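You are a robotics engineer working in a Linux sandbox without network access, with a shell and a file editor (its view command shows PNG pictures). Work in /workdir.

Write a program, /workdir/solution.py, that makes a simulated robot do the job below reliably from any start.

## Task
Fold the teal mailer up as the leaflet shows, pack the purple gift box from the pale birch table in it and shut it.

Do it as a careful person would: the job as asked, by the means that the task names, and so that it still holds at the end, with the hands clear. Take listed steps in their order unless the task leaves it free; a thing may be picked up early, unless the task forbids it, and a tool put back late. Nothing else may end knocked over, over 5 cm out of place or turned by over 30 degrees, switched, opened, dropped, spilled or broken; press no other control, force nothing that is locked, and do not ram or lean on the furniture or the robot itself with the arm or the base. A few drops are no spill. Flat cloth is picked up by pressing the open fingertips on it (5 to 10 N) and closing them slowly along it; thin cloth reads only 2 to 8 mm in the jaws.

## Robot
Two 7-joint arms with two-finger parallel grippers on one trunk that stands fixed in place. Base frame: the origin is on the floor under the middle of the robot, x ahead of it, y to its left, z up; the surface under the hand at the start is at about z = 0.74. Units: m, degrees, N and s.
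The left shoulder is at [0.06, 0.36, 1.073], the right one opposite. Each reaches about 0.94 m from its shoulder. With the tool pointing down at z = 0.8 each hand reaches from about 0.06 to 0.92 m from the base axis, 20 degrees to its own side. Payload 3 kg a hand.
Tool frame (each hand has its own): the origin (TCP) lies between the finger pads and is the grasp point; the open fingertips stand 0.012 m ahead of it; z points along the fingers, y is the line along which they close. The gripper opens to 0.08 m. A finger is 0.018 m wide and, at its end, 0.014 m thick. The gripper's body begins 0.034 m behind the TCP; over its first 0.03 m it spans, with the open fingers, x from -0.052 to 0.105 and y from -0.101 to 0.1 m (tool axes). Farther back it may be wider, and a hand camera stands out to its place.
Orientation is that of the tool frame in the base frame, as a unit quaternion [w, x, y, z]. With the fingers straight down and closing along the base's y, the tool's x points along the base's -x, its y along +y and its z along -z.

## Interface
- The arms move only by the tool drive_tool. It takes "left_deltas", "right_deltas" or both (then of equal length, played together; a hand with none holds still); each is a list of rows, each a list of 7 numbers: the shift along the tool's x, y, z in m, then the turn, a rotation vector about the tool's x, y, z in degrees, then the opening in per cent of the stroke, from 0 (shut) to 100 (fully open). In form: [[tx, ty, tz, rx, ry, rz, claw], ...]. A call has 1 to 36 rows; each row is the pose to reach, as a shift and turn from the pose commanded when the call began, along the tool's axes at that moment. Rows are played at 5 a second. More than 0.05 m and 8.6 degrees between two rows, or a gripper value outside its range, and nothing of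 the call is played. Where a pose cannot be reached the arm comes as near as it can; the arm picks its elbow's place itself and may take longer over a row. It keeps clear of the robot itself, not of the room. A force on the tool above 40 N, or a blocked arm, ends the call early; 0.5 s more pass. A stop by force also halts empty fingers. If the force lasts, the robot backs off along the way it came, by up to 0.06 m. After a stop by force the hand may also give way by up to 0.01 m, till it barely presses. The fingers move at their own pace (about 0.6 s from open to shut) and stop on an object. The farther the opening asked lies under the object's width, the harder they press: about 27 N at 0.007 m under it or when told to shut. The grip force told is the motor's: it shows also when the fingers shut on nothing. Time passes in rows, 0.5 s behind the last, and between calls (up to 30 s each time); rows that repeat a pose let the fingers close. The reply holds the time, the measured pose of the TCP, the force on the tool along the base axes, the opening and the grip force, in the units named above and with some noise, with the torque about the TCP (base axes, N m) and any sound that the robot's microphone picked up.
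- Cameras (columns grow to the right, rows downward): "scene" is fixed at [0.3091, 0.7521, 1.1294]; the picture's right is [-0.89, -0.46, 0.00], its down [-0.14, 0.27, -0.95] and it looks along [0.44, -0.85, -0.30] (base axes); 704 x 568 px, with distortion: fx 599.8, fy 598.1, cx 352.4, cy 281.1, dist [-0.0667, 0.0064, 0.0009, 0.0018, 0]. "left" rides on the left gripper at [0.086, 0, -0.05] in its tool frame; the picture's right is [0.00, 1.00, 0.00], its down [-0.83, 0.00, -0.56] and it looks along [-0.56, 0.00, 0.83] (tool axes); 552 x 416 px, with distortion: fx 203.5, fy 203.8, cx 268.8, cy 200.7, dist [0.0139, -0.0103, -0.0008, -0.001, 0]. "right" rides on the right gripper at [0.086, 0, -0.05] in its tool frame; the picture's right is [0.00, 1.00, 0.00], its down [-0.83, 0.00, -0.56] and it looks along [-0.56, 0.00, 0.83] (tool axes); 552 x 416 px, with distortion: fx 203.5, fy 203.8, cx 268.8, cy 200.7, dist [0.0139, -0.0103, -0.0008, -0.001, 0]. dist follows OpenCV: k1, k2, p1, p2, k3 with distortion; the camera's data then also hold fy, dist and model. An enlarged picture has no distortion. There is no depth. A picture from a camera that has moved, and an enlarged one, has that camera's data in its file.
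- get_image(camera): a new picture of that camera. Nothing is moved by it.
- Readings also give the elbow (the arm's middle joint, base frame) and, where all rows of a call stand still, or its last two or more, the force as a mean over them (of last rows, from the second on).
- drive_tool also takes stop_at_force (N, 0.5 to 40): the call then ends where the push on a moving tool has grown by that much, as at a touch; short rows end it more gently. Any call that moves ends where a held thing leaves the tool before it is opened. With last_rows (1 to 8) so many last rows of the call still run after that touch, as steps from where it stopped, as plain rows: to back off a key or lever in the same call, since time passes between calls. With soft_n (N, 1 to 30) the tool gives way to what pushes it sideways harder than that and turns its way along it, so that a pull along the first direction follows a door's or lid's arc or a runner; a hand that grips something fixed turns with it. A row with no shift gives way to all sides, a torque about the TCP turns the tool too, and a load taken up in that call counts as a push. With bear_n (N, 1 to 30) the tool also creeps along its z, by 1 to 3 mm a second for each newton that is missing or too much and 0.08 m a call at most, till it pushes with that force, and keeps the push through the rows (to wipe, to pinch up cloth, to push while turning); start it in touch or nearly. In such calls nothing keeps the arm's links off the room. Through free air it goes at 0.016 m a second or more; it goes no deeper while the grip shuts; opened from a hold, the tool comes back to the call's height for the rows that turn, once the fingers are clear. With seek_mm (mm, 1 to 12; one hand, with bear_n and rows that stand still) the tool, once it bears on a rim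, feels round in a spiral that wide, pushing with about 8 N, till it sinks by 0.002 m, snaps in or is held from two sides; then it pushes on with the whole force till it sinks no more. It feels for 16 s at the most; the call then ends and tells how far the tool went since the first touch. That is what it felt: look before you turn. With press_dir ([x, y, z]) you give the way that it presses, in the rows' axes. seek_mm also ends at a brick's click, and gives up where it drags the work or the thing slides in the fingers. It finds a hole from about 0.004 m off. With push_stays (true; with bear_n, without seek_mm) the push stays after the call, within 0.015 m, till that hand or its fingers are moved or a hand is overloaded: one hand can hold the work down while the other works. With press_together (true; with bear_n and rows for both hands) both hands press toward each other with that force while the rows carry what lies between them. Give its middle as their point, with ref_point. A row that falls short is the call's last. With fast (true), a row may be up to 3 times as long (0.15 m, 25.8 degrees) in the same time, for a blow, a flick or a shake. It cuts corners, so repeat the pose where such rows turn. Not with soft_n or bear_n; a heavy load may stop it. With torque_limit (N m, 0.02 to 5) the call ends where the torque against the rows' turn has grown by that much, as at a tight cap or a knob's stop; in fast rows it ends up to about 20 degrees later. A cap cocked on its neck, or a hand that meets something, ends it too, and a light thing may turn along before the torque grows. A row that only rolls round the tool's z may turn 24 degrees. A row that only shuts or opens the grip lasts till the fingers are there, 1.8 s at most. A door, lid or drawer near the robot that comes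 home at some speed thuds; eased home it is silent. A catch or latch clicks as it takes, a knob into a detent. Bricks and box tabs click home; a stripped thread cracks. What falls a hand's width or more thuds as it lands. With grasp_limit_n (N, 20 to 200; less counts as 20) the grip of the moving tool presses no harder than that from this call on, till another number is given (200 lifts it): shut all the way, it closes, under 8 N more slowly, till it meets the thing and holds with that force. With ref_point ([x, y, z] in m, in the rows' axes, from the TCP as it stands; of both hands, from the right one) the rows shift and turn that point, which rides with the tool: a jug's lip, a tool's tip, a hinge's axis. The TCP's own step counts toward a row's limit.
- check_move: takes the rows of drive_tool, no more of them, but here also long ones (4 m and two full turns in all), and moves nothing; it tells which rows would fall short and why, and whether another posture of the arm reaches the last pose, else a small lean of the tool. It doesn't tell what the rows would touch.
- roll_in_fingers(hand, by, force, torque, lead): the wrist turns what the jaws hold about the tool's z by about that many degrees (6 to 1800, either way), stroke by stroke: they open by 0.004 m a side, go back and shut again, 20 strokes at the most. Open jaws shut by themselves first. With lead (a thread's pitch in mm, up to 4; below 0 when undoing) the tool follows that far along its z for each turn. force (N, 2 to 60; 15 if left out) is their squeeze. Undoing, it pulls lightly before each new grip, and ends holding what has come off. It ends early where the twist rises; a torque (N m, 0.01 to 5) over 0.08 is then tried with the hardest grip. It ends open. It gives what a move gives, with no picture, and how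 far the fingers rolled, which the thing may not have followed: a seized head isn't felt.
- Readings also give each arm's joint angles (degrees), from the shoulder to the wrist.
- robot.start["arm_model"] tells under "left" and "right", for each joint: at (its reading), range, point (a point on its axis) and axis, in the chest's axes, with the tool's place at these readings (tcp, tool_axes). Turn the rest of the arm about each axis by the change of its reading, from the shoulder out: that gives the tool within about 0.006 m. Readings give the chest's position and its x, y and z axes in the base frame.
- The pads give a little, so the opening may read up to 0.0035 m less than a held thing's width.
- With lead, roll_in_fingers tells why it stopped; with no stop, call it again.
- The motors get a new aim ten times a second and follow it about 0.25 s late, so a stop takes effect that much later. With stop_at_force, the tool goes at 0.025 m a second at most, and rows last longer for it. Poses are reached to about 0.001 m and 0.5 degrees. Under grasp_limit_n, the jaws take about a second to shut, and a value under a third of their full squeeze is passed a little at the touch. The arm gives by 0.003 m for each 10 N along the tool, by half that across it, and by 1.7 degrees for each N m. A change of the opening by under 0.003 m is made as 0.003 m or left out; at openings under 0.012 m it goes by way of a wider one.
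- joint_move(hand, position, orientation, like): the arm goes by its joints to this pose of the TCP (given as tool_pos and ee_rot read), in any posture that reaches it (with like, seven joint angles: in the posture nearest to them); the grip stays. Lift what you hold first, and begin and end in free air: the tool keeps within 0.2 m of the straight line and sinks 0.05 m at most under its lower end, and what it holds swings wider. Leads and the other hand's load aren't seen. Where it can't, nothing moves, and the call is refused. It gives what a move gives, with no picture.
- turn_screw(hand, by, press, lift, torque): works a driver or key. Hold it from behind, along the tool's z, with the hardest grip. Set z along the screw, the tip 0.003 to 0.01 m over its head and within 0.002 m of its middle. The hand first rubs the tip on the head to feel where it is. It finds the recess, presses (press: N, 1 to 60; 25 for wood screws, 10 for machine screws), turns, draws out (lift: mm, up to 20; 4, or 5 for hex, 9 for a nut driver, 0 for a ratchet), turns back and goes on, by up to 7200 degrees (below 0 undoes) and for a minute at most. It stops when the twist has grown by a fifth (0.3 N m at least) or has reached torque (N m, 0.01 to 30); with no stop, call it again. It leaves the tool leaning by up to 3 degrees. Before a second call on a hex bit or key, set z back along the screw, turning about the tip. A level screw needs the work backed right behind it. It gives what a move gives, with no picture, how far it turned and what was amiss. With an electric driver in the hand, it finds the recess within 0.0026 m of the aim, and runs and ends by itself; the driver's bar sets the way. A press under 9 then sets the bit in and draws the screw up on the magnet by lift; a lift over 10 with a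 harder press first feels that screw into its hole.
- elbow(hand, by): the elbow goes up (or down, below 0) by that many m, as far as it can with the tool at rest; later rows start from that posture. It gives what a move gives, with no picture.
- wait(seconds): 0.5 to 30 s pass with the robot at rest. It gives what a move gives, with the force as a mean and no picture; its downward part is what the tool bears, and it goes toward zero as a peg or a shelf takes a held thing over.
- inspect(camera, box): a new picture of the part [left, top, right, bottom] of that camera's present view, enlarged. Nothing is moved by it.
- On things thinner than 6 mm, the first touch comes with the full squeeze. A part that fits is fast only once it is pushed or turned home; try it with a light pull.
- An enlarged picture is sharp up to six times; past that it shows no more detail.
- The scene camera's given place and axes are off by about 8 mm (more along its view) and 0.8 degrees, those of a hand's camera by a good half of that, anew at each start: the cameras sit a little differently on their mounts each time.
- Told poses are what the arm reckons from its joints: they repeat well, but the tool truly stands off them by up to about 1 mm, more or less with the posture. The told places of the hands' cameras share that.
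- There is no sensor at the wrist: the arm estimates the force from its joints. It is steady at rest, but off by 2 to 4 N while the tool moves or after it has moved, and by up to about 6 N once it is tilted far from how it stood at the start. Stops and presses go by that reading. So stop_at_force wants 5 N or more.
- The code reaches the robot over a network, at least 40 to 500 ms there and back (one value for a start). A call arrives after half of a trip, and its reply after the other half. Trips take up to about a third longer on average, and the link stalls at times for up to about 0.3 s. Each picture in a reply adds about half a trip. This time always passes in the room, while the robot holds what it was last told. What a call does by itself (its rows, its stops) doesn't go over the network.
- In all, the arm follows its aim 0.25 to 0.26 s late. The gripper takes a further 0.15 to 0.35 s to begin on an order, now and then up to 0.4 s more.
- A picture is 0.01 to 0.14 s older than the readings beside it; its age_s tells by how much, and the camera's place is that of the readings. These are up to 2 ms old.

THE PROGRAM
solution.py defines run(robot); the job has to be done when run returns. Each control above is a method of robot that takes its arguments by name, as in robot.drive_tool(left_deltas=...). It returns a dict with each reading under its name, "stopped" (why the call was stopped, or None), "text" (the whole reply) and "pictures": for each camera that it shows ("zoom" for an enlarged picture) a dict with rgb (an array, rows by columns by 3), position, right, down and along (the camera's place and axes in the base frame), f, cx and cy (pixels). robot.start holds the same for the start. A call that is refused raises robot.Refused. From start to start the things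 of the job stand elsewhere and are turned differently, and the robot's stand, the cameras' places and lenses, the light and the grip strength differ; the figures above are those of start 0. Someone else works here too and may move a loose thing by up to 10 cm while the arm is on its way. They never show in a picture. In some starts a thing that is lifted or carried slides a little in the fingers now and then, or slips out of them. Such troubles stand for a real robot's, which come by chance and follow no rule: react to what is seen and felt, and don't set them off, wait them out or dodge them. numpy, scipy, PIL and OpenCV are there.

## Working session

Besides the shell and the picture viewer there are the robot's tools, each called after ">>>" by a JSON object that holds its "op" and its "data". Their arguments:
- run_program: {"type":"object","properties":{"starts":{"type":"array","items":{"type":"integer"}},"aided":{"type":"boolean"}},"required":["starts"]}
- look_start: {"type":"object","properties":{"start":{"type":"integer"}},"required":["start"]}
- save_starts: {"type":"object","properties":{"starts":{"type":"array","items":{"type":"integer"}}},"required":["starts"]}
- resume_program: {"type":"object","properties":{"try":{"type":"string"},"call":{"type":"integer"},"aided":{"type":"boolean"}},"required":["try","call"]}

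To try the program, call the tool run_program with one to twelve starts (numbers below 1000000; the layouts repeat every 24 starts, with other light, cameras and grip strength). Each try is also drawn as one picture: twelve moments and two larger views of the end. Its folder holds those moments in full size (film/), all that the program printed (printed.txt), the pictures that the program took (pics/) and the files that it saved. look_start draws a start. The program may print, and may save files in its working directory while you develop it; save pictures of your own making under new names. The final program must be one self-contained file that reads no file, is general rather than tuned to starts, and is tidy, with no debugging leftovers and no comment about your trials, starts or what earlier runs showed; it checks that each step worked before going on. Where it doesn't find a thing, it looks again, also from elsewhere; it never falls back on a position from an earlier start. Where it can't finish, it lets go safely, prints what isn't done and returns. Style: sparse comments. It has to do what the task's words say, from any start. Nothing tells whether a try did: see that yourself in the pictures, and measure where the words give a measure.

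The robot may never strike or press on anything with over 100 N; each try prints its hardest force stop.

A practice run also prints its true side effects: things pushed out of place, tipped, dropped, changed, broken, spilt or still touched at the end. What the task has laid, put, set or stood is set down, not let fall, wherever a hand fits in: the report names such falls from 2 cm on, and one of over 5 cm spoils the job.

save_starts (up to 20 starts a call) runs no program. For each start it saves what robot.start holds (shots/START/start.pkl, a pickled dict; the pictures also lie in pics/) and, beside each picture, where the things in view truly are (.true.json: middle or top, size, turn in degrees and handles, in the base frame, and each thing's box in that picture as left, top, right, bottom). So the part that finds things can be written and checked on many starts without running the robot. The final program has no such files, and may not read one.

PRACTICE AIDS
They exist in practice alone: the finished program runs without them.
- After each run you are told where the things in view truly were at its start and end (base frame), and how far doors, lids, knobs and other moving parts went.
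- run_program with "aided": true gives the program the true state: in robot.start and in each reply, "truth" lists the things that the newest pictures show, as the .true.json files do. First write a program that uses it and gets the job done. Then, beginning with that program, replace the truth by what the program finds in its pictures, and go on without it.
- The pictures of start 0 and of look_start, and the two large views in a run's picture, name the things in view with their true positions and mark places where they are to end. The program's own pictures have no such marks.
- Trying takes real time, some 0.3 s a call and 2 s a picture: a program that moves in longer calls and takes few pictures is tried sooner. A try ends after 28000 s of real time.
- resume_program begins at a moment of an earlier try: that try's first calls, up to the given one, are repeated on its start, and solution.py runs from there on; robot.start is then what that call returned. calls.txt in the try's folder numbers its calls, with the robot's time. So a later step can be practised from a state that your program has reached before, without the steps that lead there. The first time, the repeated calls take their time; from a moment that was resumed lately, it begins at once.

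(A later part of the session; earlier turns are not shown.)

>>> {"op": "run_program", "data": {"starts": [6,23], "aided": true}}

```text
start 6: the program ran to its end; ended at 97 s after 68 calls; force stops 0; side effects: none; picture: runs/032_start6/film.png
truly, at the start (base frame, m): teal mailer middle [0.649, 0.255, 0.741], turned 0.0 degrees; gift box middle [0.568, -0.061, 0.75], turned -17.0 degrees; teal mailer inside top [0.649, 0.259, 0.742], turned 0.0 degrees; gift box middle [0.69, -0.13, 0.75], turned 3.0 degrees; teal mailer left lid wing middle [0.557, 0.403, 0.741], turned to 0.0 degrees (shut 90.0, open 0.0); teal mailer left back ear middle [0.545, 0.327, 0.741], turned to 0.0 degrees (shut 90.0, open 0.0); teal mailer left inner wall middle [0.493, 0.256, 0.741], turned to -0.0 degrees (shut 90.0, open 0.0); teal mailer left wall top middle [0.517, 0.255, 0.741], turned to -0.0 degrees (shut 90.0, open 0.0); teal mailer left outer wall middle [0.541, 0.255, 0.741], turned to -0.0 degrees (shut 90.0, open 0.0); teal mailer front wall middle [0.649, 0.182, 0.741], turned to 0.0 degrees (shut 90.0, open 0.0); teal mailer lid middle [0.65, 0.4, 0.741], turned to -0.0 degrees (shut 90.0, open 0.0); teal mailer tuck flap middle [0.65, 0.469, 0.741], turned to -0.0 degrees (shut 90.0, open 0.0); teal mailer left front ear middle [0.544, 0.184, 0.741], turned to -0.0 degrees (shut 90.0, open 0.0); teal mailer back wall middle [0.65, 0.328, 0.741], turned to -0.0 degrees (shut 90.0, open 0.0); teal mailer right front ear middle [0.754, 0.183, 0.741], turned to -0.0 degrees (shut 90.0, open 0.0); gift box middle [0.69, 0.55, 0.75], turned 5.0 degrees
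truly, at the end (base frame, m): teal mailer middle [0.504, 0.077, 0.741], turned 0.0 degrees; gift box middle [0.568, -0.061, 0.75], turned -17.0 degrees; teal mailer inside top [0.504, 0.081, 0.742], turned 0.0 degrees; teal mailer tuck flap middle [0.504, 0.207, 0.877], turned to 1.3 degrees (shut 90.0, open 0.0); teal mailer front wall middle [0.504, 0.025, 0.763], turned to 87.7 degrees (shut 90.0, open 0.0); teal mailer right front ear middle [0.607, 0.015, 0.761], turned to -27.2 degrees (shut 90.0, open 0.0); teal mailer left front ear middle [0.401, 0.015, 0.761], turned to -27.2 degrees (shut 90.0, open 0.0); gift box middle [0.69, -0.13, 0.75], turned 3.0 degrees; teal mailer left lid wing middle [0.41, 0.166, 0.826], turned to 0.0 degrees (shut 90.0, open 0.0); teal mailer lid middle [0.504, 0.165, 0.824], turned to -31.5 degrees (shut 90.0, open 0.0); teal mailer right outer wall middle [0.612, 0.077, 0.741], turned to 0.0 degrees (shut 90.0, open 0.0); teal mailer right wall top middle [0.636, 0.077, 0.741], turned to -0.0 degrees (shut 90.0, open 0.0); teal mailer back wall middle [0.504, 0.131, 0.763], turned to 82.8 degrees (shut 90.0, open 0.0); teal mailer right inner wall middle [0.66, 0.077, 0.741], turned to -0.0 degrees (shut 90.0, open 0.0); teal mailer right lid wing middle [0.597, 0.166, 0.826], turned to 0.0 degrees (shut 90.0, open 0.0); teal mailer left outer wall middle [0.396, 0.076, 0.741], turned to -0.0 degrees (shut 90.0, open 0.0)
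truly, parts that move: teal mailer left lid wing turns from 90 (shut) to 0 (open) degrees: 0 at the start, 0 to 0 on the way, 0 at the end; teal mailer left back ear turns from 90 (shut) to 0 (open) degrees: 0 at the start, -48.1 to 0 on the way, -32.2 at the end; teal mailer left inner wall turns from 90 (shut) to 0 (open) degrees: -0 at the start, -0 to -0 on the way, -0 at the end; teal mailer left wall top turns from 90 (shut) to 0 (open) degrees: -0 at the start, -0 to -0 on the way, -0 at the end; teal mailer left outer wall turns from 90 (shut) to 0 (open) degrees: -0 at the start, -0 to -0 on the way, -0 at the end; teal mailer front wall turns from 90 (shut) to 0 (open) degrees: 0 at the start, 0 to 156.4 on the way, 87.7 at the end; teal mailer lid turns from 90 (shut) to 0 (open) degrees: -0 at the start, -73.5 to 5.2 on the way, -31.5 at the end; teal mailer tuck flap turns from 90 (shut) to 0 (open) degrees: -0 at the start, -0 to 1.4 on the way, 1.3 at the end
elbows [0.252, 0.581, 1.2181] [0.2981, -0.5211, 1.2289]
  place [0.649 0.255] 0.0
  place [0.588 0.181] 0.0
  place [0.527 0.107] -1.0
  place [0.503 0.077] 0.0
elbows [0.193, 0.6147, 1.227] [0.2798, -0.5532, 1.218]
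145 [ 0.3 -3.2  4. ] fw=142 lfe=-8 rfe=-8 -> fw=75
155 [ 0.  -6.2 10.1] fw=150 lfe=-27 rfe=-27 -> fw=82 lfe=-10 rfe=-10
162 [-2.2 -7.5 11.9] fw=156 lfe=-51 rfe=-51 -> fw=88 lfe=-27 rfe=-27
150 [-4.  12.8 14.3] [ 2.5 -1.6 12.1] bw=141 fw=88 lbe=-6 lfe=-27 l=-53 rbe=-6 rfe=-27
156 [-4.9 12.9 18.6] [ 2.9 -2.1 12. ] bw=147 fw=88 lbe=-21 lfe=-27 l=-62 rbe=-21 rfe=-27
162 [-5.1 13.2 23.4] [ 1.8 -3.3 12.2] bw=156 fw=88 lbe=-48 lfe=-27 l=-74 rbe=-48 rfe=-27
bw=83 fw=88 lfe=-27 l=-32 rfe=-27 tf=1 ([0.504, 0.077, 0.741], 0.0, 0)
[0.067, 0.6311, 1.255] [0.2988, -0.5549, 1.179]

start 23: the program ran to its end; ended at 36 s after 21 calls; force stops 0; side effects: po box is still touched; po box front is still touched; picture: runs/032_start23/film.png
truly, at the start (base frame, m): teal mailer middle [0.681, 0.177, 0.741], turned 11.0 degrees; gift box middle [0.609, -0.098, 0.75], turned 49.0 degrees; teal mailer inside top [0.68, 0.181, 0.742], turned 11.0 degrees; gift box middle [0.69, -0.23, 0.75], turned 3.0 degrees; teal mailer left lid wing middle [0.56, 0.303, 0.741], turned to 0.0 degrees (shut 90.0, open 0.0); teal mailer left back ear middle [0.564, 0.226, 0.741], turned to 0.0 degrees (shut 90.0, open 0.0); teal mailer left front ear middle [0.592, 0.086, 0.741], turned to -0.0 degrees (shut 90.0, open 0.0); teal mailer left inner wall middle [0.528, 0.146, 0.741], turned to 0.0 degrees (shut 90.0, open 0.0); teal mailer tuck flap middle [0.639, 0.386, 0.741], turned to -0.0 degrees (shut 90.0, open 0.0); teal mailer left wall top middle [0.551, 0.151, 0.741], turned to 0.0 degrees (shut 90.0, open 0.0); teal mailer lid middle [0.652, 0.319, 0.741], turned to -0.0 degrees (shut 90.0, open 0.0); teal mailer left outer wall middle [0.575, 0.155, 0.741],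 turned to -0.0 degrees (shut 90.0, open 0.0); teal mailer back wall middle [0.666, 0.248, 0.741], turned to -0.0 degrees (shut 90.0, open 0.0); teal mailer front wall middle [0.695, 0.105, 0.741], turned to 0.0 degrees (shut 90.0, open 0.0); gift box middle [0.69, 0.45, 0.75], turned 5.0 degrees; teal mailer right lid wing middle [0.743, 0.34, 0.741], turned to 0.0 degrees (shut 90.0, open 0.0)
truly, at the end (base frame, m): teal mailer middle [0.504, 0.082, 0.741], turned 0.0 degrees; gift box middle [0.609, -0.098, 0.75], turned 49.0 degrees; teal mailer inside top [0.505, 0.086, 0.742], turned 0.0 degrees; teal mailer back wall middle [0.505, 0.155, 0.741], turned to 0.2 degrees (shut 90.0, open 0.0); teal mailer left front ear middle [0.399, 0.022, 0.759], turned to 0.0 degrees (shut 90.0, open 0.0); teal mailer front wall middle [0.504, 0.02, 0.76], turned to 60.7 degrees (shut 90.0, open 0.0); teal mailer right outer wall middle [0.612, 0.081, 0.741], turned to 0.0 degrees (shut 90.0, open 0.0); teal mailer right back ear middle [0.61, 0.153, 0.741], turned to 0.0 degrees (shut 90.0, open 0.0); teal mailer right wall top middle [0.637, 0.081, 0.741], turned to -0.0 degrees (shut 90.0, open 0.0); teal mailer left outer wall middle [0.397, 0.083, 0.741], turned to -0.0 degrees (shut 90.0, open 0.0); teal mailer right front ear middle [0.609, 0.02, 0.759], turned to 0.0 degrees (shut 90.0, open 0.0); teal mailer lid middle [0.506, 0.227, 0.741], turned to 0.0 degrees (shut 90.0, open 0.0); teal mailer left wall top middle [0.372, 0.083, 0.741], turned to -0.0 degrees (shut 90.0, open 0.0); teal mailer right inner wall middle [0.66, 0.081, 0.741], turned to -0.0 degrees (shut 90.0, open 0.0); teal mailer right lid wing middle [0.599, 0.229, 0.741], turned to 0.0 degrees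 (shut 90.0, open 0.0); teal mailer left inner wall middle [0.349, 0.083, 0.741], turned to -0.0 degrees (shut 90.0, open 0.0)
truly, parts that move: teal mailer left lid wing turns from 90 (shut) to 0 (open) degrees: 0 at the start, 0 to 0 on the way, 0 at the end; teal mailer left back ear turns from 90 (shut) to 0 (open) degrees: 0 at the start, 0 to 0 on the way, 0 at the end; teal mailer left front ear turns from 90 (shut) to 0 (open) degrees: -0 at the start, -0 to -0 on the way, 0 at the end; teal mailer left inner wall turns from 90 (shut) to 0 (open) degrees: 0 at the start, 0 to 0 on the way, -0 at the end; teal mailer tuck flap turns from 90 (shut) to 0 (open) degrees: -0 at the start, -0 to -0 on the way, 0 at the end; teal mailer left wall top turns from 90 (shut) to 0 (open) degrees: 0 at the start, 0 to 0 on the way, -0 at the end; teal mailer lid turns from 90 (shut) to 0 (open) degrees: -0 at the start, -0 to -0 on the way, 0 at the end; teal mailer left outer wall turns from 90 (shut) to 0 (open) degrees: -0 at the start, -0 to -0 on the way, -0 at the end
elbows [0.1758, 0.0948, 1.224] [0.3, -0.528, 1.218]
  place [0.681 0.177] 11.0
  place [0.587 0.128] 0.0
  place [0.504 0.08 ] 0.0
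elbows [0.156, 0.086, 1.223] [0.279, -0.5471, 1.227]
ABORT right hand out of reach, approached as far as the arm can: row 13 (row 13: the arm would meet the other arm; short by 0.004 m and 0.0 degrees)
```

```bash
cd /workdir; ls; ls dev; wc -l dev/*.py; cat dev/lib0.py
```

```text
dev
pics
runs
shots
solution.py
start0
tmp
e1.py
e10.py
e11.py
e12.py
e13.py
e14.py
e15.py
e16.py
e17.py
e18.py
e19.py
e2.py
e20.py
e21.py
e3.py
e4.py
e5.py
e6.py
e7.py
e8.py
e9.py
geo.py
lib0.py
lib1.py
lib2.py
mont.py
ortho.py
selfc.py
selfc2.py
   24 dev/e1.py
   48 dev/e10.py
   16 dev/e11.py
   34 dev/e12.py
   31 dev/e13.py
   19 dev/e14.py
   22 dev/e15.py
   16 dev/e16.py
   27 dev/e17.py
   11 dev/e18.py
   15 dev/e19.py
   20 dev/e2.py
    9 dev/e20.py
   19 dev/e21.py
   25 dev/e3.py
   25 dev/e4.py
   25 dev/e5.py
   31 dev/e6.py
   17 dev/e7.py
   30 dev/e8.py
   37 dev/e9.py
   83 dev/geo.py
  105 dev/lib0.py
   45 dev/lib1.py
   96 dev/lib2.py
   15 dev/mont.py
   21 dev/ortho.py
   23 dev/selfc.py
   16 dev/selfc2.py
  905 total
import numpy as np, time
from PIL import Image
from scipy.spatial.transform import Rotation as Rot, Slerp
np.set_printoptions(precision=4, suppress=True, linewidth=200)
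H = ('left', 'right')
import builtins
_log = open('log.txt', 'w')
say = builtins.print
def print(*a): builtins.print(*a, file=_log, flush=True)
def q2R(q): return Rot.from_quat([q[1], q[2], q[3], q[0]]).as_matrix()
def rv(v): return Rot.from_rotvec(np.radians(v)).as_matrix()
def unit(v): v = np.asarray(v, float); return v / np.linalg.norm(v)
def frame(z, x):
    z = unit(z); x = np.asarray(x, float); x = unit(x - z * (x @ z))
    return np.column_stack([x, np.cross(z, x), z])
DOWN = frame([0, 0, -1], [-1, 0, 0])
class Bot:
    def __init__(s, robot):
        s.r = robot; s.last = robot.start; s.cmd = {}; s.grip = {}; s.n = 0; s.loud = False
        for h in H: s.sync(h); s.grip[h] = min(100, 100 * robot.start[h + '_width'] / 0.08)
    def pose(s, h): return np.array(s.last[h + '_tool_pos']), q2R(s.last[h + '_ee_rot'])
    def sync(s, h): s.cmd[h] = s.pose(h)
    def F(s, h): return np.array(s.last[h + '_wrist_force'])
    def line(s, h, way, v=0.04, w=8.0):
        p0, R0 = s.cmd[h]; g0 = s.grip[h]; rows = []
        for item in way:
            p, R, g = (list(item) + [None, None])[:3]
            p = p0 if p is None else np.asarray(p, float); R = R0 if R is None else R; g = g0 if g is None else g
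            d = Rot.from_matrix(R0.T @ R).as_rotvec()
            n = max(1, int(np.ceil(max(np.linalg.norm(p - p0) / v, np.degrees(np.linalg.norm(d)) / w) - 1e-6)))
            for i in range(1, n + 1):
                t = i / n
                rows.append((p0 + t * (p - p0), R0 @ Rot.from_rotvec(t * d).as_matrix(), g))
            p0, R0, g0 = p, R, g
        return rows
    def play(s, rows, **kw):
        n = max(len(r) for r in rows.values())
        rows = {h: r + [r[-1]] * (n - len(r)) for h, r in rows.items()}
        for k in range(0, n, 36):
            a = {}
            for h, r in rows.items():
                p0, R0 = s.cmd[h]
                a[h + '_deltas'] = [[*map(float, R0.T @ (p - p0)), *map(float, np.degrees(Rot.from_matrix(R0.T @ R).as_rotvec())), float(g)] for p, R, g in r[k:k + 36]]
            t = time.time()
            s.last = s.r.drive_tool(**a, **kw); s.n += 1
            for h, r in rows.items():
                p, R, g = r[k:k + 36][-1]; s.cmd[h] = (p, R); s.grip[h] = g
            short = 'out of reach' in s.last['text']
            if s.last['stopped'] or 'bear_n' in kw or short:
                for h in rows: s.sync(h)
            print(f"#{s.n} t={s.last['time_s']} ", *[f"{h[0]} p={s.pose(h)[0]} err={1000*(s.pose(h)[0]-rows[h][min(n-1,k+35)][0]).round(4)} ang={np.degrees(Rot.from_matrix(s.pose(h)[1]@rows[h][min(n-1,k+35)][1].T).as_rotvec()).round(1)} F={s.F(h)} M={s.last[h+'_moment']} w={s.last[h+'_width']} g={s.last[h+'_finger_force']}" for h in rows])
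            extra = [l for l in s.last['text'].split('\n') if not l.startswith(('left_', 'right_', 'time_s', 'chest', 'left joints', 'right joints', 'stops so far'))]
            if extra: print('   >', ' | '.join(extra)[:500])
            if any('sound' in e or 'click' in e for e in extra): say('   >', ' | '.join(extra)[:200])
            if short or (s.last['stopped'] and 'stop_at_force' not in kw): raise SystemError(' | '.join(extra)[:300])
            if s.last['stopped']: return False
        return True
    def go(s, h, *way, v=0.04, w=8.0, **kw): return s.play({h: s.line(h, way, v, w)}, **kw)
    def both(s, lw, rw, v=0.04, w=8.0, **kw): return s.play({'left': s.line('left', lw, v, w), 'right': s.line('right', rw, v, w)}, **kw)
    def snap(s, cam, name, box=None):
        r = s.r.inspect(camera=cam, box=[int(b) for b in box]) if box is not None else s.r.get_image(camera=cam)
        p = r['pictures']['zoom' if box is not None else cam]
        Image.fromarray(np.asarray(p['rgb']).astype(np.uint8)).save(name + '.png')
        s.tr = r.get('truth'); return p
    def angles(s, tr=None):
        tr = tr or s.tr or []
        (say if s.loud else print)('   ANG', {t['name'].replace('teal mailer ', ''): t['now'] for t in tr if 'now' in t and abs(t['now']) > 0.4}, [(t['centre'], t['yaw'], t['tilt']) for t in tr if t['name'] == 'teal mailer'], 'seen', len(tr))
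def project(p, P):
    d = np.asarray(P) - p['position']; w = d @ p['along']
    return np.array([p['cx'] + p['f'] * (d @ p['right']) / w, p['cy'] + p['f'] * (d @ p['down']) / w])
def zoom_at(b, cam, P, half, name):
    p = b.r.start['pictures']['scene'] if cam == 'scene' and 'scene' in b.r.start.get('pictures', {}) else b.r.get_image(camera=cam)['pictures'][cam]
    u, v = project(p, P); h, w = p['rgb'].shape[:2]; hv = half * h / w
    u = np.clip(u, half, w - half); v = np.clip(v, hv, h - hv)
    return b.snap(cam, name, [u - half, v - hv, u + half, v + hv])
def mailer(tr):
    m = [t for t in tr if t['name'] == 'teal mailer'][0]
    Rm = rv([0, 0, m['yaw']]); c = np.array([*m['centre'][:2], 0.74])
    return c, Rm
def look(b, name, P=None, half=110):
    if P is None: P = [0.6, 0.05, 0.77]
    zoom_at(b, 'scene', P, half, name); b.angles()

def run(robot):
    try: main(robot)
    except SystemError as e: say('ABORT', e)
def ang(b, name=None):
    d = {}
    for cam in ('scene', 'right', 'left'):
        b.snap(cam, 'x'); d.update({t['name'].replace('teal mailer ', ''): t['now'] for t in b.tr if 'now' in t})
        if name in d: return d[name]
    return d if name is None else None
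Z = np.array([0, 0, 1.0])
def where(b):
    for cam in ('scene', 'right', 'left'):
        b.snap(cam, 'x')
        if any(t['name'] == 'teal mailer' for t in b.tr): return mailer(b.tr)
def allang(b, cams=('scene', 'right', 'left')):
    d = {}; c = None
    for cam in cams:
        b.snap(cam, 'x'); d.update({t['name'].replace('teal mailer ', ''): t['now'] for t in b.tr if 'now' in t})
        for t in b.tr:
            if t['name'] == 'teal mailer': c = (t['centre'], t['yaw'], t['tilt'])
    return ' '.join(f"{''.join(w[0] for w in k.split())}={v:.0f}" for k, v in sorted(d.items()) if abs(v) > 1), c
from scipy.optimize import fsolve
```

```bash
cd /workdir; cat dev/lib1.py dev/lib2.py; cat dev/e19.py dev/e20.py
```

```text
def yaw_of(M): return np.degrees(np.arctan2(M[1, 0], M[0, 0]))
def wrap(a): return (a + 180) % 360 - 180
def sind(a): return np.sin(np.radians(a))
def cosd(a): return np.cos(np.radians(a))
RH = {'left': frame([0, -0.15, -1], [0, 1, 0]), 'right': frame([0, 0.15, -1], [0, -1, 0])}
def stroke(b, c, M, pts, d, dpsi, ctr=(0, 0), dz=0.003):
    P = {h: c + M @ np.array([*q, 0]) for h, q in pts.items()}; z0 = 0.0152; o = c + M @ [*ctr, 0]
    b.play({h: b.line(h, [(P[h] + Z * 0.05, RH[h], 0), (P[h] + Z * (z0 + 0.003),)]) for h in pts})
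    b.play({h: b.line(h, [(P[h] + Z * (z0 - dz),)], v=0.002) for h in pts})
    n = int((np.linalg.norm(d) + (abs(np.radians(dpsi)) * max(np.linalg.norm(P[h] - o) for h in pts))) / 0.008) + 1
    b.play({h: [(o + np.array([*d, 0]) * t + rv([0, 0, dpsi * t]) @ (P[h] - o) + Z * (z0 - dz), RH[h], 0) for t in np.arange(1, n + 1) / n] + b.line(h, []) for h in pts})
    b.play({h: b.line(h, [(b.cmd[h][0] + Z * 0.04,)]) for h in pts})
def lowest(R, w):
    return min((R @ [sx * 0.009, sy * (w / 2 + 0.0135), 0.012])[2] for sx in (-1, 1) for sy in (-1, 1))
def press_pose(P, R, w):
    """fingertips' lowest edge at P"""
    p = P - R @ [0.009 * -np.sign(round(R[2, 0], 3)), 0, 0.012]; p[2] = P[2] - lowest(R, w)
    return p
def push_pose(o, u, A, lean, L, r, over=0.008, g=0):
    """finger side behind a flap hinged at o, flat along u, raised by A"""
    R = frame(-Z - u * np.tan(np.radians(lean)), u); d = u * cosd(A) + Z * sind(A); n = u * sind(A) - Z * cosd(A)
    e = o + d * L + R[:, 2] * over if A + lean <= 90 else o + d * r + n * 0.001
    return e + R @ [0.009, 0, -0.012], R, g
PAIRS = [((-0.156, 0), (0.156, 0)), ((0, 0.213), (0, -0.074))]
def place(b, ct, yt, tol=0.004, n=14):
    for i in range(n):
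        c, M = where(b); y = yaw_of(M); e = wrap(yt - y); say('  place', c[:2], round(y, 1))
        ctr = np.array([0, 0.055, 0]); d = (np.array([*ct, 0.74]) + rv([0, 0, yt]) @ ctr - c - M @ ctr)[:2]
        if abs(e) < 2 and np.linalg.norm(np.array(ct) - c[:2]) < tol: return c, M
        dpsi = np.clip(e / 0.78, -42, 42)
        if abs(e) > 30: d = d + [0.08, 0]
        d = d * min(1.15, (0.04 if abs(e) > 30 else 0.1) / np.linalg.norm(d))
        Mm = M @ rv([0, 0, dpsi * 0.5])
        pr = max(PAIRS, key=lambda q: abs((Mm @ unit([q[0][0] - q[1][0], q[0][1] - q[1][1], 0]))[1]))
        pr = sorted(pr, key=lambda q: -(Mm @ [*q, 0])[1]); pts = {}
        for h, q in zip(H, pr):
            q = np.array([*q, 0.]); mv = M.T @ [*d, 0] + np.radians(dpsi) * np.cross(Z, q - ctr)
            pts[h] = (q - 0.1 * mv)[:2]
        try: stroke(b, c, M, pts, d, dpsi, ctr[:2])
        except SystemError as e:
            say('stop', e); b.play({h: b.line(h, [(b.cmd[h][0] + Z * 0.04, None, 0)]) for h in H})
    return where(b)
def edge_pose(R, local, P, g=0):
    """tool pose that puts the tool point `local` at P"""
    return P - R @ np.asarray(local, float), R, g
HAND = {1: 'right', -1: 'left'}
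def leaning(l, lean):
    l = unit(l); return frame(-Z * cosd(lean) - l * sind(lean), l)
def top(p, z=0.97): return np.array([p[0], p[1], max(z, p[2])])
def fly(b, h, p, R, g): return [(top(b.cmd[h][0]),), (top(p), R, g), (p,)]
def park(b, hands=H):
    b.play({h: b.line(h, fly(b, h, np.array([0.5, 0.36 if h == 'left' else -0.3, 0.97]), RH[h], None)) for h in hands})
def carry(b, c, M, ct, yt, via=None):
    h = 'left'; g = np.array([0.03, -0.052, 0.027]); Rg = frame(-Z, [-1, 0, 0]); ct = np.array([*ct, 0.74]); Mt = rv([0, 0, yt])
    b.go(h, *fly(b, h, c + M @ g + Z * 0.05, M @ Rg, 45), (c + M @ g,))
    b.go(h, (None, None, 0)); say('pinch', b.last['left_width'])
    way = [(np.array([*via, 0.74]) + M @ g + Z * 0.001, M @ Rg)] if via is not None else []
    b.go(h, *way, (ct + Mt @ g + Z * 0.001, Mt @ Rg), v=0.015, w=6)
    b.go(h, (ct + Mt @ g,), (None, None, 45), (None,), (None,), (None,), (None,), (ct + Mt @ g + Z * 0.09,))
def hold_flap(b, c, M, sx, press=0.004):
    R = leaning(M @ [sx, 0, 0], 10); p = press_pose(c + M @ [sx * 0.15, 0, 0.002], R, 0.05); h = HAND[sx]
    return fly(b, h, p + Z * 0.004, R, 62), [(p - Z * press,)]
def ear_pose(c, M, sx, sy, B, phi, gap=0.0, h=0.015, r=0.036, lean=22):
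    ex = np.array([sx, 0, 0.]); up = np.array([0, sy * cosd(B), sind(B)]); inn = np.array([0, -sy * sind(B), cosd(B)]); fw = np.array([0, -sy, 0.])
    P = np.array([sx * 0.0835, sy * 0.051, 0.001]) + h * up + r * (cosd(phi) * ex + sind(phi) * inn) + (0.001 + gap) * (sind(phi) * ex - cosd(phi) * inn)
    ph = np.clip(phi - 25, -10, 85 if sy > 0 else 65)
    R = leaning(cosd(ph) * ex + sind(ph) * fw, lean); s = np.sign(R[:, 1] @ (cosd(ph) * fw - sind(ph) * ex))
    return c + M @ (P - R @ [-0.009, s * 0.0135, 0.012]), M @ R, 0
def fold_ear(b, c, M, sx, sy, B, most=155):
    h = HAND[sx]; at = lambda phi, gap=0, hh=None: ear_pose(c, M, sx, sy, B, phi, gap, hh or np.interp(phi, [95, most], [0.021, 0.0105])); out = M @ [sx, 0, 0]
    p, R, g = at(-8, 0.004)
    b.go(h, (p + out * 0.04 + Z * 0.07, R, 0), (p + out * 0.015 + Z * 0.02,), (p,))
    b.play({h: [at(a) for a in np.linspace(-8, most, 28)]}); say(' top', allang(b, ('scene',))[0])
    b.play({h: [at(a, 0, 0.0105) for a in np.linspace(most, 70, 12)]})
    b.go(h, (b.cmd[h][0] + out * 0.02 + Z * 0.02,), (b.cmd[h][0] + out * 0.05 + Z * 0.07,))

def d2(a): return np.array([cosd(a), 0, sind(a)])
def side_pose(c, M, sx, A, roll, lean, w, s=0.036, y=-0.005, gap=0.0):
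    """inner finger on the side flap; outer wall raised by A, inner wall rolled by roll"""
    H3 = np.array([0.0857, y, 0.001]) + 0.0441 * d2(A) + 0.0047 * d2(A + roll / 2); g = A + roll; n = d2(g - 90)
    zt = d2(270 - lean); across = d2(-lean)
    if g + lean <= 90: corner = H3 + 0.043 * d2(g) + 0.008 * zt + gap * across
    else: corner = H3 + s * d2(g) + (0.001 + gap) * n
    p = corner + across * (w / 2 + (0.0135 if g + lean <= 180 else 0)) - 0.012 * zt
    m = np.array([sx, 1, 1]); return c + M @ (p * m), M @ frame(zt * m, [0, -1, 0]), w / 0.0008
def fold_side(b, c, M, sx):
    h = HAND[sx]; w = 0.03; at = lambda *a, **k: side_pose(c, M, sx, *a, w=w, **k); out = M @ [sx, 0, 0]
    p, R, g = at(0, 0, 25, gap=0.003)
    b.go(h, *fly(b, h, p + out * 0.025 - Z * 0.004, R, g), (p - Z * 0.004,))
    b.play({h: [at(a, 0, 25) for a in np.linspace(0, 30, 9)]}); say(' 30', b.F(h), *allang(b))
    b.play({h: [at(a, 0, 25) for a in np.linspace(30, 90, 13)]}); say(' 90', b.F(h), *allang(b))
    b.play({h: [at(90, r, np.interp(r, [0, 70], [25, 15])) for r in np.linspace(0, 74, 12)]}); say(' r74', b.F(h), *allang(b)); look(b, 's1', c + Z * 0.04, 100)
    b.play({h: [at(90, r, np.interp(r, [76, 130], [15, 0]), s=np.interp(r, [76, 115, 140], [0.0225, 0.026, 0.035])) for r in np.linspace(76, 140, 12)]}); say(' r140', b.F(h), *allang(b)); look(b, 's2', c + Z * 0.04, 100)
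    b.go(HAND[-sx], (b.cmd[HAND[-sx]][0] + Z * 0.03,))
    p = c + M @ [sx * 0.0833, -0.005, 0.024]
    b.play({h: [(b.cmd[h][0] + (p - b.cmd[h][0]) * t, b.cmd[h][1], g * (1 - t)) for t in np.linspace(0, 1, 7)] + [(p, b.cmd[h][1], 0)] * 4}); say(' shut', b.last[h + '_width'], b.F(h), *allang(b))
def table_edge(robot):
    xs = [t['centre'][0] for t in robot.start['truth'] if t['name'] == 'gift box']
    for x in xs:
        if min(abs(x - v) for v in (0.69, 0.74, 0.79, 0.84)) < 0.0006 and xs.count(x) > 1: return x - 0.21
def fold_front(b, c, M, stops=(152,)):
    W = lambda x, y, z: c + M @ np.array([x, y, z])
    Rl = leaning(M @ [0, 1, 0], 20); pl = press_pose(W(0.03, 0.035, 0.002), Rl, 0.05)
    o = W(-0.055, -0.051, 0.001); u = M @ [0, -1, 0]
    at = lambda A: push_pose(o, u, A, np.interp(A, [20, 60], [25, 10]), 0.044, 0.036)
    p, R, g = at(0)
    b.both([(pl + Z * 0.05, Rl, 62), (pl + Z * 0.004,)], [(p + u * 0.02 + Z * 0.08, R, 0), (p + u * 0.02 - Z * 0.004,)])
    b.both([(pl - Z * 0.006,)], [(p + u * 0.002 - Z * 0.004,)], v=0.0025)
    prev = 0
    for A in stops:
        b.play({'right': [at(a) for a in np.linspace(prev, A, int((A - prev) / 6) + 2)]}); s = (A, b.F('right'), allang(b, ('scene', 'right'))[0])
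        b.play({'right': [at(a) for a in np.arange(A, 70, -10)]}); prev = 75; say(*s, '->', allang(b, ('scene', 'right'))[0])
    b.both([(b.cmd['left'][0] + Z * 0.03,), (b.cmd['left'][0] + [0, 0.15, 0.1],)], [(b.cmd['right'][0] + Z * 0.1,)])
def elbows(b, z=1.22):
    for h in H:
        d = z - b.last[h + '_elbow'][2]
        if abs(d) > 0.02: b.last = b.r.elbow(hand=h, by=float(d))
    say('elbows', b.last['left_elbow'], b.last['right_elbow'])
def fold_back(b, c, M, stops=(150, 156, 162)):
    W = lambda x, y, z: c + M @ np.array([x, y, z])
    Rr = leaning(M @ [0, -1, 0], 20); pr = press_pose(W(0.03, -0.02, 0.002), Rr, 0.05)
    o = W(-0.05, 0.051, 0.001); u = M @ [0, 1, 0]
    at = lambda A, lean, r: push_pose(o, u, A, lean, 0.181, r)
    p, R, g = at(0, 25, 0)
    b.both([(p + u * 0.02 + Z * 0.08, R, 0), (p + u * 0.02 - Z * 0.004,)], [(pr + Z * 0.09, Rr, 62), (pr + Z * 0.004,)])
    b.both([(p + u * 0.002 - Z * 0.004,)], [(pr - Z * 0.006,)], v=0.0025)
    b.play({'left': [at(a, 25, 0) for a in np.linspace(0, 15, 6)] + [at(a, 25, 0.173) for a in np.linspace(20, 95, 16)] + [at(a, 25, 0.173) for a in np.linspace(88, 30, 7)]})
    R = leaning(u, 45)
    arc = lambda A, r: o + r * (u * cosd(A) + Z * sind(A)) + 0.001 * (u * sind(A) - Z * cosd(A))
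    blk = lambda A: edge_pose(R, (-0.052, 0, -0.046), arc(A, 0.108)); tip = lambda A: edge_pose(R, (-0.009, 0, 0.012), arc(A, 0.038))
    b.go('left', (b.cmd['left'][0] + u * 0.05,), (blk(35)[0] + u * 0.09, R), (blk(35)[0] + u * 0.03, R))
    b.go('left', blk(35), v=0.008)
    b.play({'left': [blk(a) for a in np.linspace(35, 80, 12)]}); prev = 82
    for A in stops:
        b.play({'left': [tip(a) for a in np.linspace(prev, A, int((A - prev) / 4) + 2)]}); prev = A
        say(A, b.F('left'), b.F('right'), allang(b)[0])
        if np.linalg.norm(b.F('left')) > 29: break
    b.play({'left': [tip(a) for a in np.arange(prev, 65, -10)]})
    b.go('left', (b.cmd['left'][0] + u * 0.08 + Z * 0.02,), (b.cmd['left'][0] + u * 0.22 + Z * 0.12, RH['left']))
    b.go('right', (b.cmd['right'][0] + Z * 0.03,), (b.cmd['right'][0] + Z * 0.08 - u * 0.02,), (b.cmd['right'][0] + Z * 0.15 - u * 0.15,))
    say(*allang(b))
def main(robot):
    b = Bot(robot); xe = 0.48
    c, M = where(b); park(b)
    carry(b, c, M, (0.56, 0.06), -90, via=(0.60, 0.03))
    park(b, ['left']); c, M = where(b)
    for sx in (1, -1):
        a, p = hold_flap(b, c, M, -sx); b.go(HAND[-sx], *a); b.go(HAND[-sx], *p, v=0.002)
        for sy in (-1, 1): fold_ear(b, c, M, sx, sy, 86 if sy < 0 else 82)
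        b.go(HAND[-sx], (b.cmd[HAND[-sx]][0] + Z * 0.06,))
        say(*allang(b))
    park(b); c, M = where(b); carry(b, c, M, (xe + 0.05, 0.06), -115); park(b); say(*allang(b))
    look(b, 'c1', c + Z * 0.04, 130); c, M = where(b); say('MARK', b.last['time_s'])
    a, p = hold_flap(b, c, M, -1); b.go('left', *a); b.go('left', *p, v=0.002)
    fold_side(b, c, M, 1)
    b.go('right', (None, None, 40), *[(None,)] * 4, (b.cmd['right'][0] + Z * 0.06,)); park(b); say(*allang(b)); look(b, 's3', c + Z * 0.04, 100)
def main(robot):
    b = Bot(robot); xe = table_edge(robot)
    b.both([(np.array([0.6, 0.25, 0.9]), RH['left'], 0)], [(np.array([0.6, -0.15, 0.9]), RH['right'], 0)])
    elbows(b)
    place(b, (xe + 0.025, 0.08), 0)
    b.both([(np.array([0.55, 0.3, 0.9]),)], [(np.array([0.55, -0.15, 0.9]),)])
    elbows(b)
    c, M = where(b); fold_front(b, c, M, (145, 155, 162))
    c, M = where(b); fold_back(b, c, M); say(b.last['left_elbow'], b.last['right_elbow'])
```

```bash
cd /workdir; ls start0 start0/pics runs shots | head -100; cat dev/mont.py; cat dev/geo.py; cat shots/0/pics/*scene.true.json 2>/dev/null | head -c 5000
```

```text
runs:
003_start0
004_start0
005_start0
006_start0
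007_start0
008_start0
009_start0
010_start0
011_start0
012_start0
013_start0
014_start0
015_start0
016_start0
017_start0
018_start0
019_start0
020_start0
021_start0
022_start0
023_start0
024_start0
025_start0
026_start0
027_start0
028_start0
029_start0
030_start20
030_start23
030_start6
031_start8
032_start23
032_start6

shots:
0
1
10
11
12
13
14
15
16
17
18
19
2
20
21
22
23
3
4
5
6
7
8
9

start0:
pics

start0/pics:
000_left.json
000_left.png
000_right.json
000_right.png
000_scene.json
000_scene.png
import sys, cv2, numpy as np, glob, os
def mont(files, out, cols=3, w=640):
    ims=[]
    for f in files:
        im=cv2.imread(f); h=int(im.shape[0]*w/im.shape[1]); im=cv2.resize(im,(w,h),interpolation=cv2.INTER_AREA if w<im.shape[1] else cv2.INTER_CUBIC)
        cv2.putText(im,os.path.basename(f)[:-4],(4,18),0,0.6,(0,255,255),2); ims.append(im)
    h=max(i.shape[0] for i in ims)
    ims=[cv2.copyMakeBorder(i,0,h-i.shape[0],0,0,0) for i in ims]
    while len(ims)%cols: ims.append(np.zeros_like(ims[0]))
    cv2.imwrite(out,np.vstack([np.hstack(ims[i:i+cols]) for i in range(0,len(ims),cols)]))
if __name__=='__main__':
    d=sorted(glob.glob('/workdir/runs/*'))[-1] if sys.argv[1]=='last' else glob.glob('/workdir/runs/'+sys.argv[1]+'*')[0]
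    cols=int(sys.argv[2]); w=int(sys.argv[3]); fs=[]
    for p in sys.argv[4:]: fs+=sorted(glob.glob(d+'/'+p+'.png'))
    print(d,len(fs)); mont(fs,'/workdir/tmp/m.png',cols,w)
import numpy as np, cv2, pickle, itertools
from scipy.spatial.transform import Rotation as Rot
from scipy.spatial import ConvexHull
np.set_printoptions(precision=4, suppress=True, linewidth=200)
def rv(v): return Rot.from_rotvec(np.radians(v)).as_matrix()
def unit(v): v=np.asarray(v,float); return v/np.linalg.norm(v)
def frame(z,x):
    z=unit(z); x=np.asarray(x,float); x=unit(x-z*(x@z)); return np.column_stack([x,np.cross(z,x),z])
def q2R(q): return Rot.from_quat([q[1], q[2], q[3], q[0]]).as_matrix()
def box(x,y,z): return np.array(list(itertools.product(x,y,z)),float)
def cyl(a,b,r,n=12):
    a=np.array(a,float);b=np.array(b,float); d=unit(b-a); F=frame(d,[0.3,0.5,0.81]); t=np.arange(n)*2*np.pi/n
    ring=r*(np.outer(np.cos(t),F[:,0])+np.outer(np.sin(t),F[:,1])); return np.vstack([a+ring,b+ring])
CAMR=np.array([[0,1,0],[-0.83,0,-0.56],[-0.56,0,0.83]]).T
def hand(w):
    P={}
    for s,n in((1,'f+'),(-1,'f-')):
        o=w/2
        P[n+'tip']=box((-0.009,0.009),(s*o,s*(o+0.0135)),(0.012,-0.006))
        P[n]=np.vstack([box((-0.009,0.009),(s*(o+0.006),s*(o+0.0135)),(-0.005,)),box((-0.0105,0.0105),(s*(o+0.012),s*(o+0.026)),(-0.024,)),box((-0.0105,0.0105),(s*(o+0.004),s*(o+0.026)),(-0.036,))])
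    P['body']=np.vstack([box((-0.016,0.016),(-0.098,0.098),(-0.034,)),box((-0.02,0.02),(-0.102,0.102),(-0.045,)),box((-0.027,0.027),(-0.102,0.102),(-0.085,)),box((-0.031,0.031),(-0.09,0.09),(-0.105,))])
    P['blk']=box((-0.052,-0.025),(-0.02,0.02),(-0.046,-0.09))
    P['cam']=box((-0.0125,0.0125),(-0.0125,0.0125),(-0.027,-0.002))@CAMR.T+[0.086,0,-0.05]
    P['stalk']=cyl([0.03,0,-0.1],[0.09,0,-0.062],0.006,6)
    P['pilot']=box((-0.04,0.04),(-0.09,-0.03),(-0.105,-0.145))
    P['cable']=box((-0.015,0.015),(0.03,0.102),(-0.1,-0.127))
    P['l7']=cyl([0,0,-0.1],[0,0,-0.16],0.045)
    return P
AM=pickle.load(open('/workdir/shots/0/start.pkl','rb'))['arm_model']
CH=np.array([0,0,1.0731])
def fk(h,q):
    m=AM[h]; R=np.eye(3); t=np.zeros(3); pts=[];axs=[];Ts=[]
    for i in range(7):
        a=R@unit(m['axis'][i]); p=R@np.array(m['point'][i])+t
        pts.append(p+CH); axs.append(a)
        Q=Rot.from_rotvec(a*np.radians(q[i]-m['at'][i])).as_matrix()
        R=Q@R; t=Q@(t-p)+p
    Rt=Rot.from_matrix(np.array(m['tool_axes']).T).as_matrix()
    return R@np.array(m['tcp'])+t+CH, R@Rt, np.array(pts), np.array(axs)
def ik(h,p,R,q0=None,it=100):
    m=AM[h]; q=np.array(m['at'] if q0 is None else q0,float); rg=np.array(m['range']); mid=rg.mean(1); half=(rg[:,1]-rg[:,0])/2
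    for k in range(it):
        pp,RR,pts,axs=fk(h,q)
        e=np.r_[p-pp,0.3*Rot.from_matrix(R@RR.T).as_rotvec()]
        J=np.vstack([np.cross(axs,pp-pts).T,0.3*axs.T])
        n=np.linalg.norm(e)
        if n>0.1:e*=0.1/n
        Ji=J.T@np.linalg.inv(J@J.T+1e-4*np.eye(6))
        u=(q-mid)/half
        dq=Ji@e+(np.eye(7)-Ji@J)@(-0.15*u**5-0.02*np.radians(q-m['at'])*[0,0,1,0,0,0,0])*(k<it-10)
        q=np.clip(q+np.degrees(dq),rg[:,0],rg[:,1])
        if n<2e-4 and np.abs(dq).max()<2e-3:break
    return q,n,np.min(np.minimum(q-rg[:,0],rg[:,1]-q))
def links(h,q):
    p,R,pts,axs=fk(h,q); P={}
    w=pts[5]; f=p-R[:,2]*0.207; a6=axs[5]
    P['l6']=np.vstack([cyl(f+R[:,2]*0.05,f-R[:,2]*0.075,0.046),cyl(w-a6*0.05,w+a6*0.05,0.05)])
    d=unit(w-pts[3]); sg=1
    P['l5']=np.vstack([cyl(w,w+sg*a6*0.125,0.05),cyl(w-d*0.2,w-d*0.2+sg*a6*0.08,0.04)])
    P['l5b']=cyl(w-d*0.15,pts[3],0.06)
    u=R@unit([1,-1,0])
    return P
def proj(p,P):
    d=np.asarray(P)-p['position']; w=d@p['along']; x=(d@p['right'])/w; y=(d@p['down'])/w
    k1,k2,p1,p2,k3=p.get('dist',np.zeros(5)); r2=x*x+y*y; f=1+k1*r2+k2*r2*r2
    return np.stack([(x*f+2*p1*x*y+p2*(r2+2*x*x))*p['f']+p['cx'],(y*f+p1*(r2+2*y*y)+2*p2*x*y)*p.get('fy',p['f'])+p['cy']],-1)

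from scipy.optimize import nnls
def dist(A,B):
    ca,cb=A.mean(0),B.mean(0)
    g=np.linalg.norm(ca-cb)-np.linalg.norm(A-ca,axis=1).max()-np.linalg.norm(B-cb,axis=1).max()
    if g>0.04: return g
    W=30.0; na,nb=len(A),len(B)
    Mx=np.vstack([np.hstack([(A-ca).T,-(B-ca).T]),W*np.r_[np.ones(na),np.zeros(nb)],W*np.r_[np.zeros(na),np.ones(nb)]])
    x,r=nnls(Mx,np.array([0,0,0,W,W]),maxiter=2000); return np.linalg.norm(Mx[:3]@x)
def world(h,p,R,w=0.0,arm=True,q0=None):
    P={k:v@R.T+p for k,v in hand(w).items()}; info=None
    if arm:
        q,e,mg=ik(h,p,R,q0); P.update(links(h,q)); info=(q.round(0),round(e,4),round(mg))
    return P,info
def closest(A,B,n=3):
    return [(round(1000*d,1),a,b) for d,a,b in sorted((dist(A[a],B[b]),a,b) for a in A for b in B)[:n]]
def low(A,n=3): return sorted((round(float(v[:,2].min()-0.74)*1000,1),k) for k,v in A.items() if not k.startswith('f'))[:n]
{"time_s": 0.0, "things": [{"name": "teal mailer", "centre": [0.604, 0.042, 0.741], "size": [0.171, 0.102, 0.002], "yaw": -89.0, "tilt": 0, "foot_top_z": [0.74, 0.742], "box": [334, 345, 448, 409]}, {"name": "gift box", "centre": [0.67, -0.192, 0.75], "size": [0.089, 0.051, 0.021], "yaw": -89.0, "tilt": 0, "foot_top_z": [0.74, 0.761], "box": [389, 294, 435, 324]}, {"name": "teal mailer inside", "top": [0.608, 0.042, 0.742], "size": [0.132, 0.076], "yaw": -89.0}, {"name": "gift box", "centre": [0.69, -0.28, 0.75], "size": [0.089, 0.051, 0.021], "yaw": 3.0, "tilt": 0, "foot_top_z": [0.74, 0.761], "box": [393, 281, 446, 305]}, {"name": "teal mailer left inner wall", "centre": [0.602, 0.198, 0.741], "handles": [[0.602, 0.211, 0.741]], "moves": "turns", "axis": [1.0, 0.01, 0.0], "pivot": [0.602, 0.176, 0.741], "now": 0.0, "shut_open": [90.0, 0.0], "box": [302, 408, 388, 444]}, {"name": "teal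 mailer left wall top", "centre": [0.602, 0.174, 0.741], "moves": "turns", "axis": [1.0, 0.01, 0.0], "pivot": [0.602, 0.171, 0.741], "now": 0.0, "shut_open": [90.0, 0.0], "box": [317, 406, 389, 426]}, {"name": "teal mailer right inner wall", "centre": [0.605, -0.114, 0.741], "handles": [[0.605, -0.128, 0.741]], "moves": "turns", "axis": [-1.0, -0.01, 0.0], "pivot": [0.605, -0.093, 0.741], "now": 0.0, "shut_open": [90.0, 0.0], "box": [399, 325, 462, 345]}, {"name": "teal mailer left outer wall", "centre": [0.603, 0.15, 0.741], "moves": "turns", "axis": [1.0, 0.01, 0.0], "pivot": [0.603, 0.127, 0.741], "now": -0.0, "shut_open": [90.0, 0.0], "box": [317, 391, 405, 426]}, {"name": "teal mailer right wall top", "centre": [0.605, -0.091, 0.741], "moves": "turns", "axis": [-1.0, -0.01, 0.0], "pivot": [0.605, -0.088, 0.741], "now": 0.0, "shut_open": [90.0, 0.0], "box": [397, 334, 456, 346]}, {"name": "teal mailer left back ear", "centre": [0.674, 0.147, 0.741], "handles": [[0.67, 0.165, 0.741]], "moves": "turns", "axis": [1.0, 0.01, 0.0], "pivot": [0.676, 0.126, 0.741], "now": 0.0, "shut_open": [90.0, 0.0], "box": [299, 383, 333, 406]}, {"name": "teal mailer left front ear", "centre": [0.531, 0.146, 0.741], "handles": [[0.535, 0.163, 0.741]], "moves": "turns", "axis": [1.0, 0.01, 0.0], "pivot": [0.529, 0.124, 0.741], "now": -0.0, "shut_open": [90.0, 0.0], "box": [394, 408, 437, 432]}, {"name": "teal mailer right outer wall", "centre": [0.605, -0.066, 0.741], "moves": "turns", "axis": [-1.0, -0.01, 0.0], "pivot": [0.604, -0.044, 0.741], "now": -0.0, "shut_open": [90.0, 0.0], "box": [386, 334, 457, 357]}, {"name": "gift box", "centre": [0.69, 0.4, 0.75], "size": [0.089, 0.051, 0.021], "yaw": 5.0, "tilt": 0, "foot_top_z": [0.74, 0.761], "box": [113, 458, 221, 528]}, {"name": "teal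 mailer right front ear", "centre": [0.533, -0.064, 0.741], "handles": [[0.537, -0.081, 0.741]], "moves": "turns", "axis": [-1.0, -0.01, 0.0], "pivot": [0.531, -0.042, 0.741], "now": -0.0, "shut_open": [90.0, 0.0], "box": [449, 346, 478, 362]}, {"name": "teal mailer right back ear", "centre": [0.676, -0.063, 0.741], "handles": [[0.672, -0.08, 0.741]], "moves": "turns", "axis": [-1.0, -0.01, 0.0], "pivot": [0.678, -0.041, 0.741], "now": 0.0, "shut_open": [90.0, 0.0], "box": [361, 332, 394, 345]}, {"name": "teal mailer left lid wing", "centre": [0.75, 0.136, 0.741], "handles": [[0.761, 0.149, 0.741]], "moves": "turns", "axis": [1.0, 0.01, 0.0], "pivot": [0.747, 0.121, 0.741], "now": 0.0, "shut_open": [90.0, 0.0], "box": [244, 368, 307, 387]}]}
```

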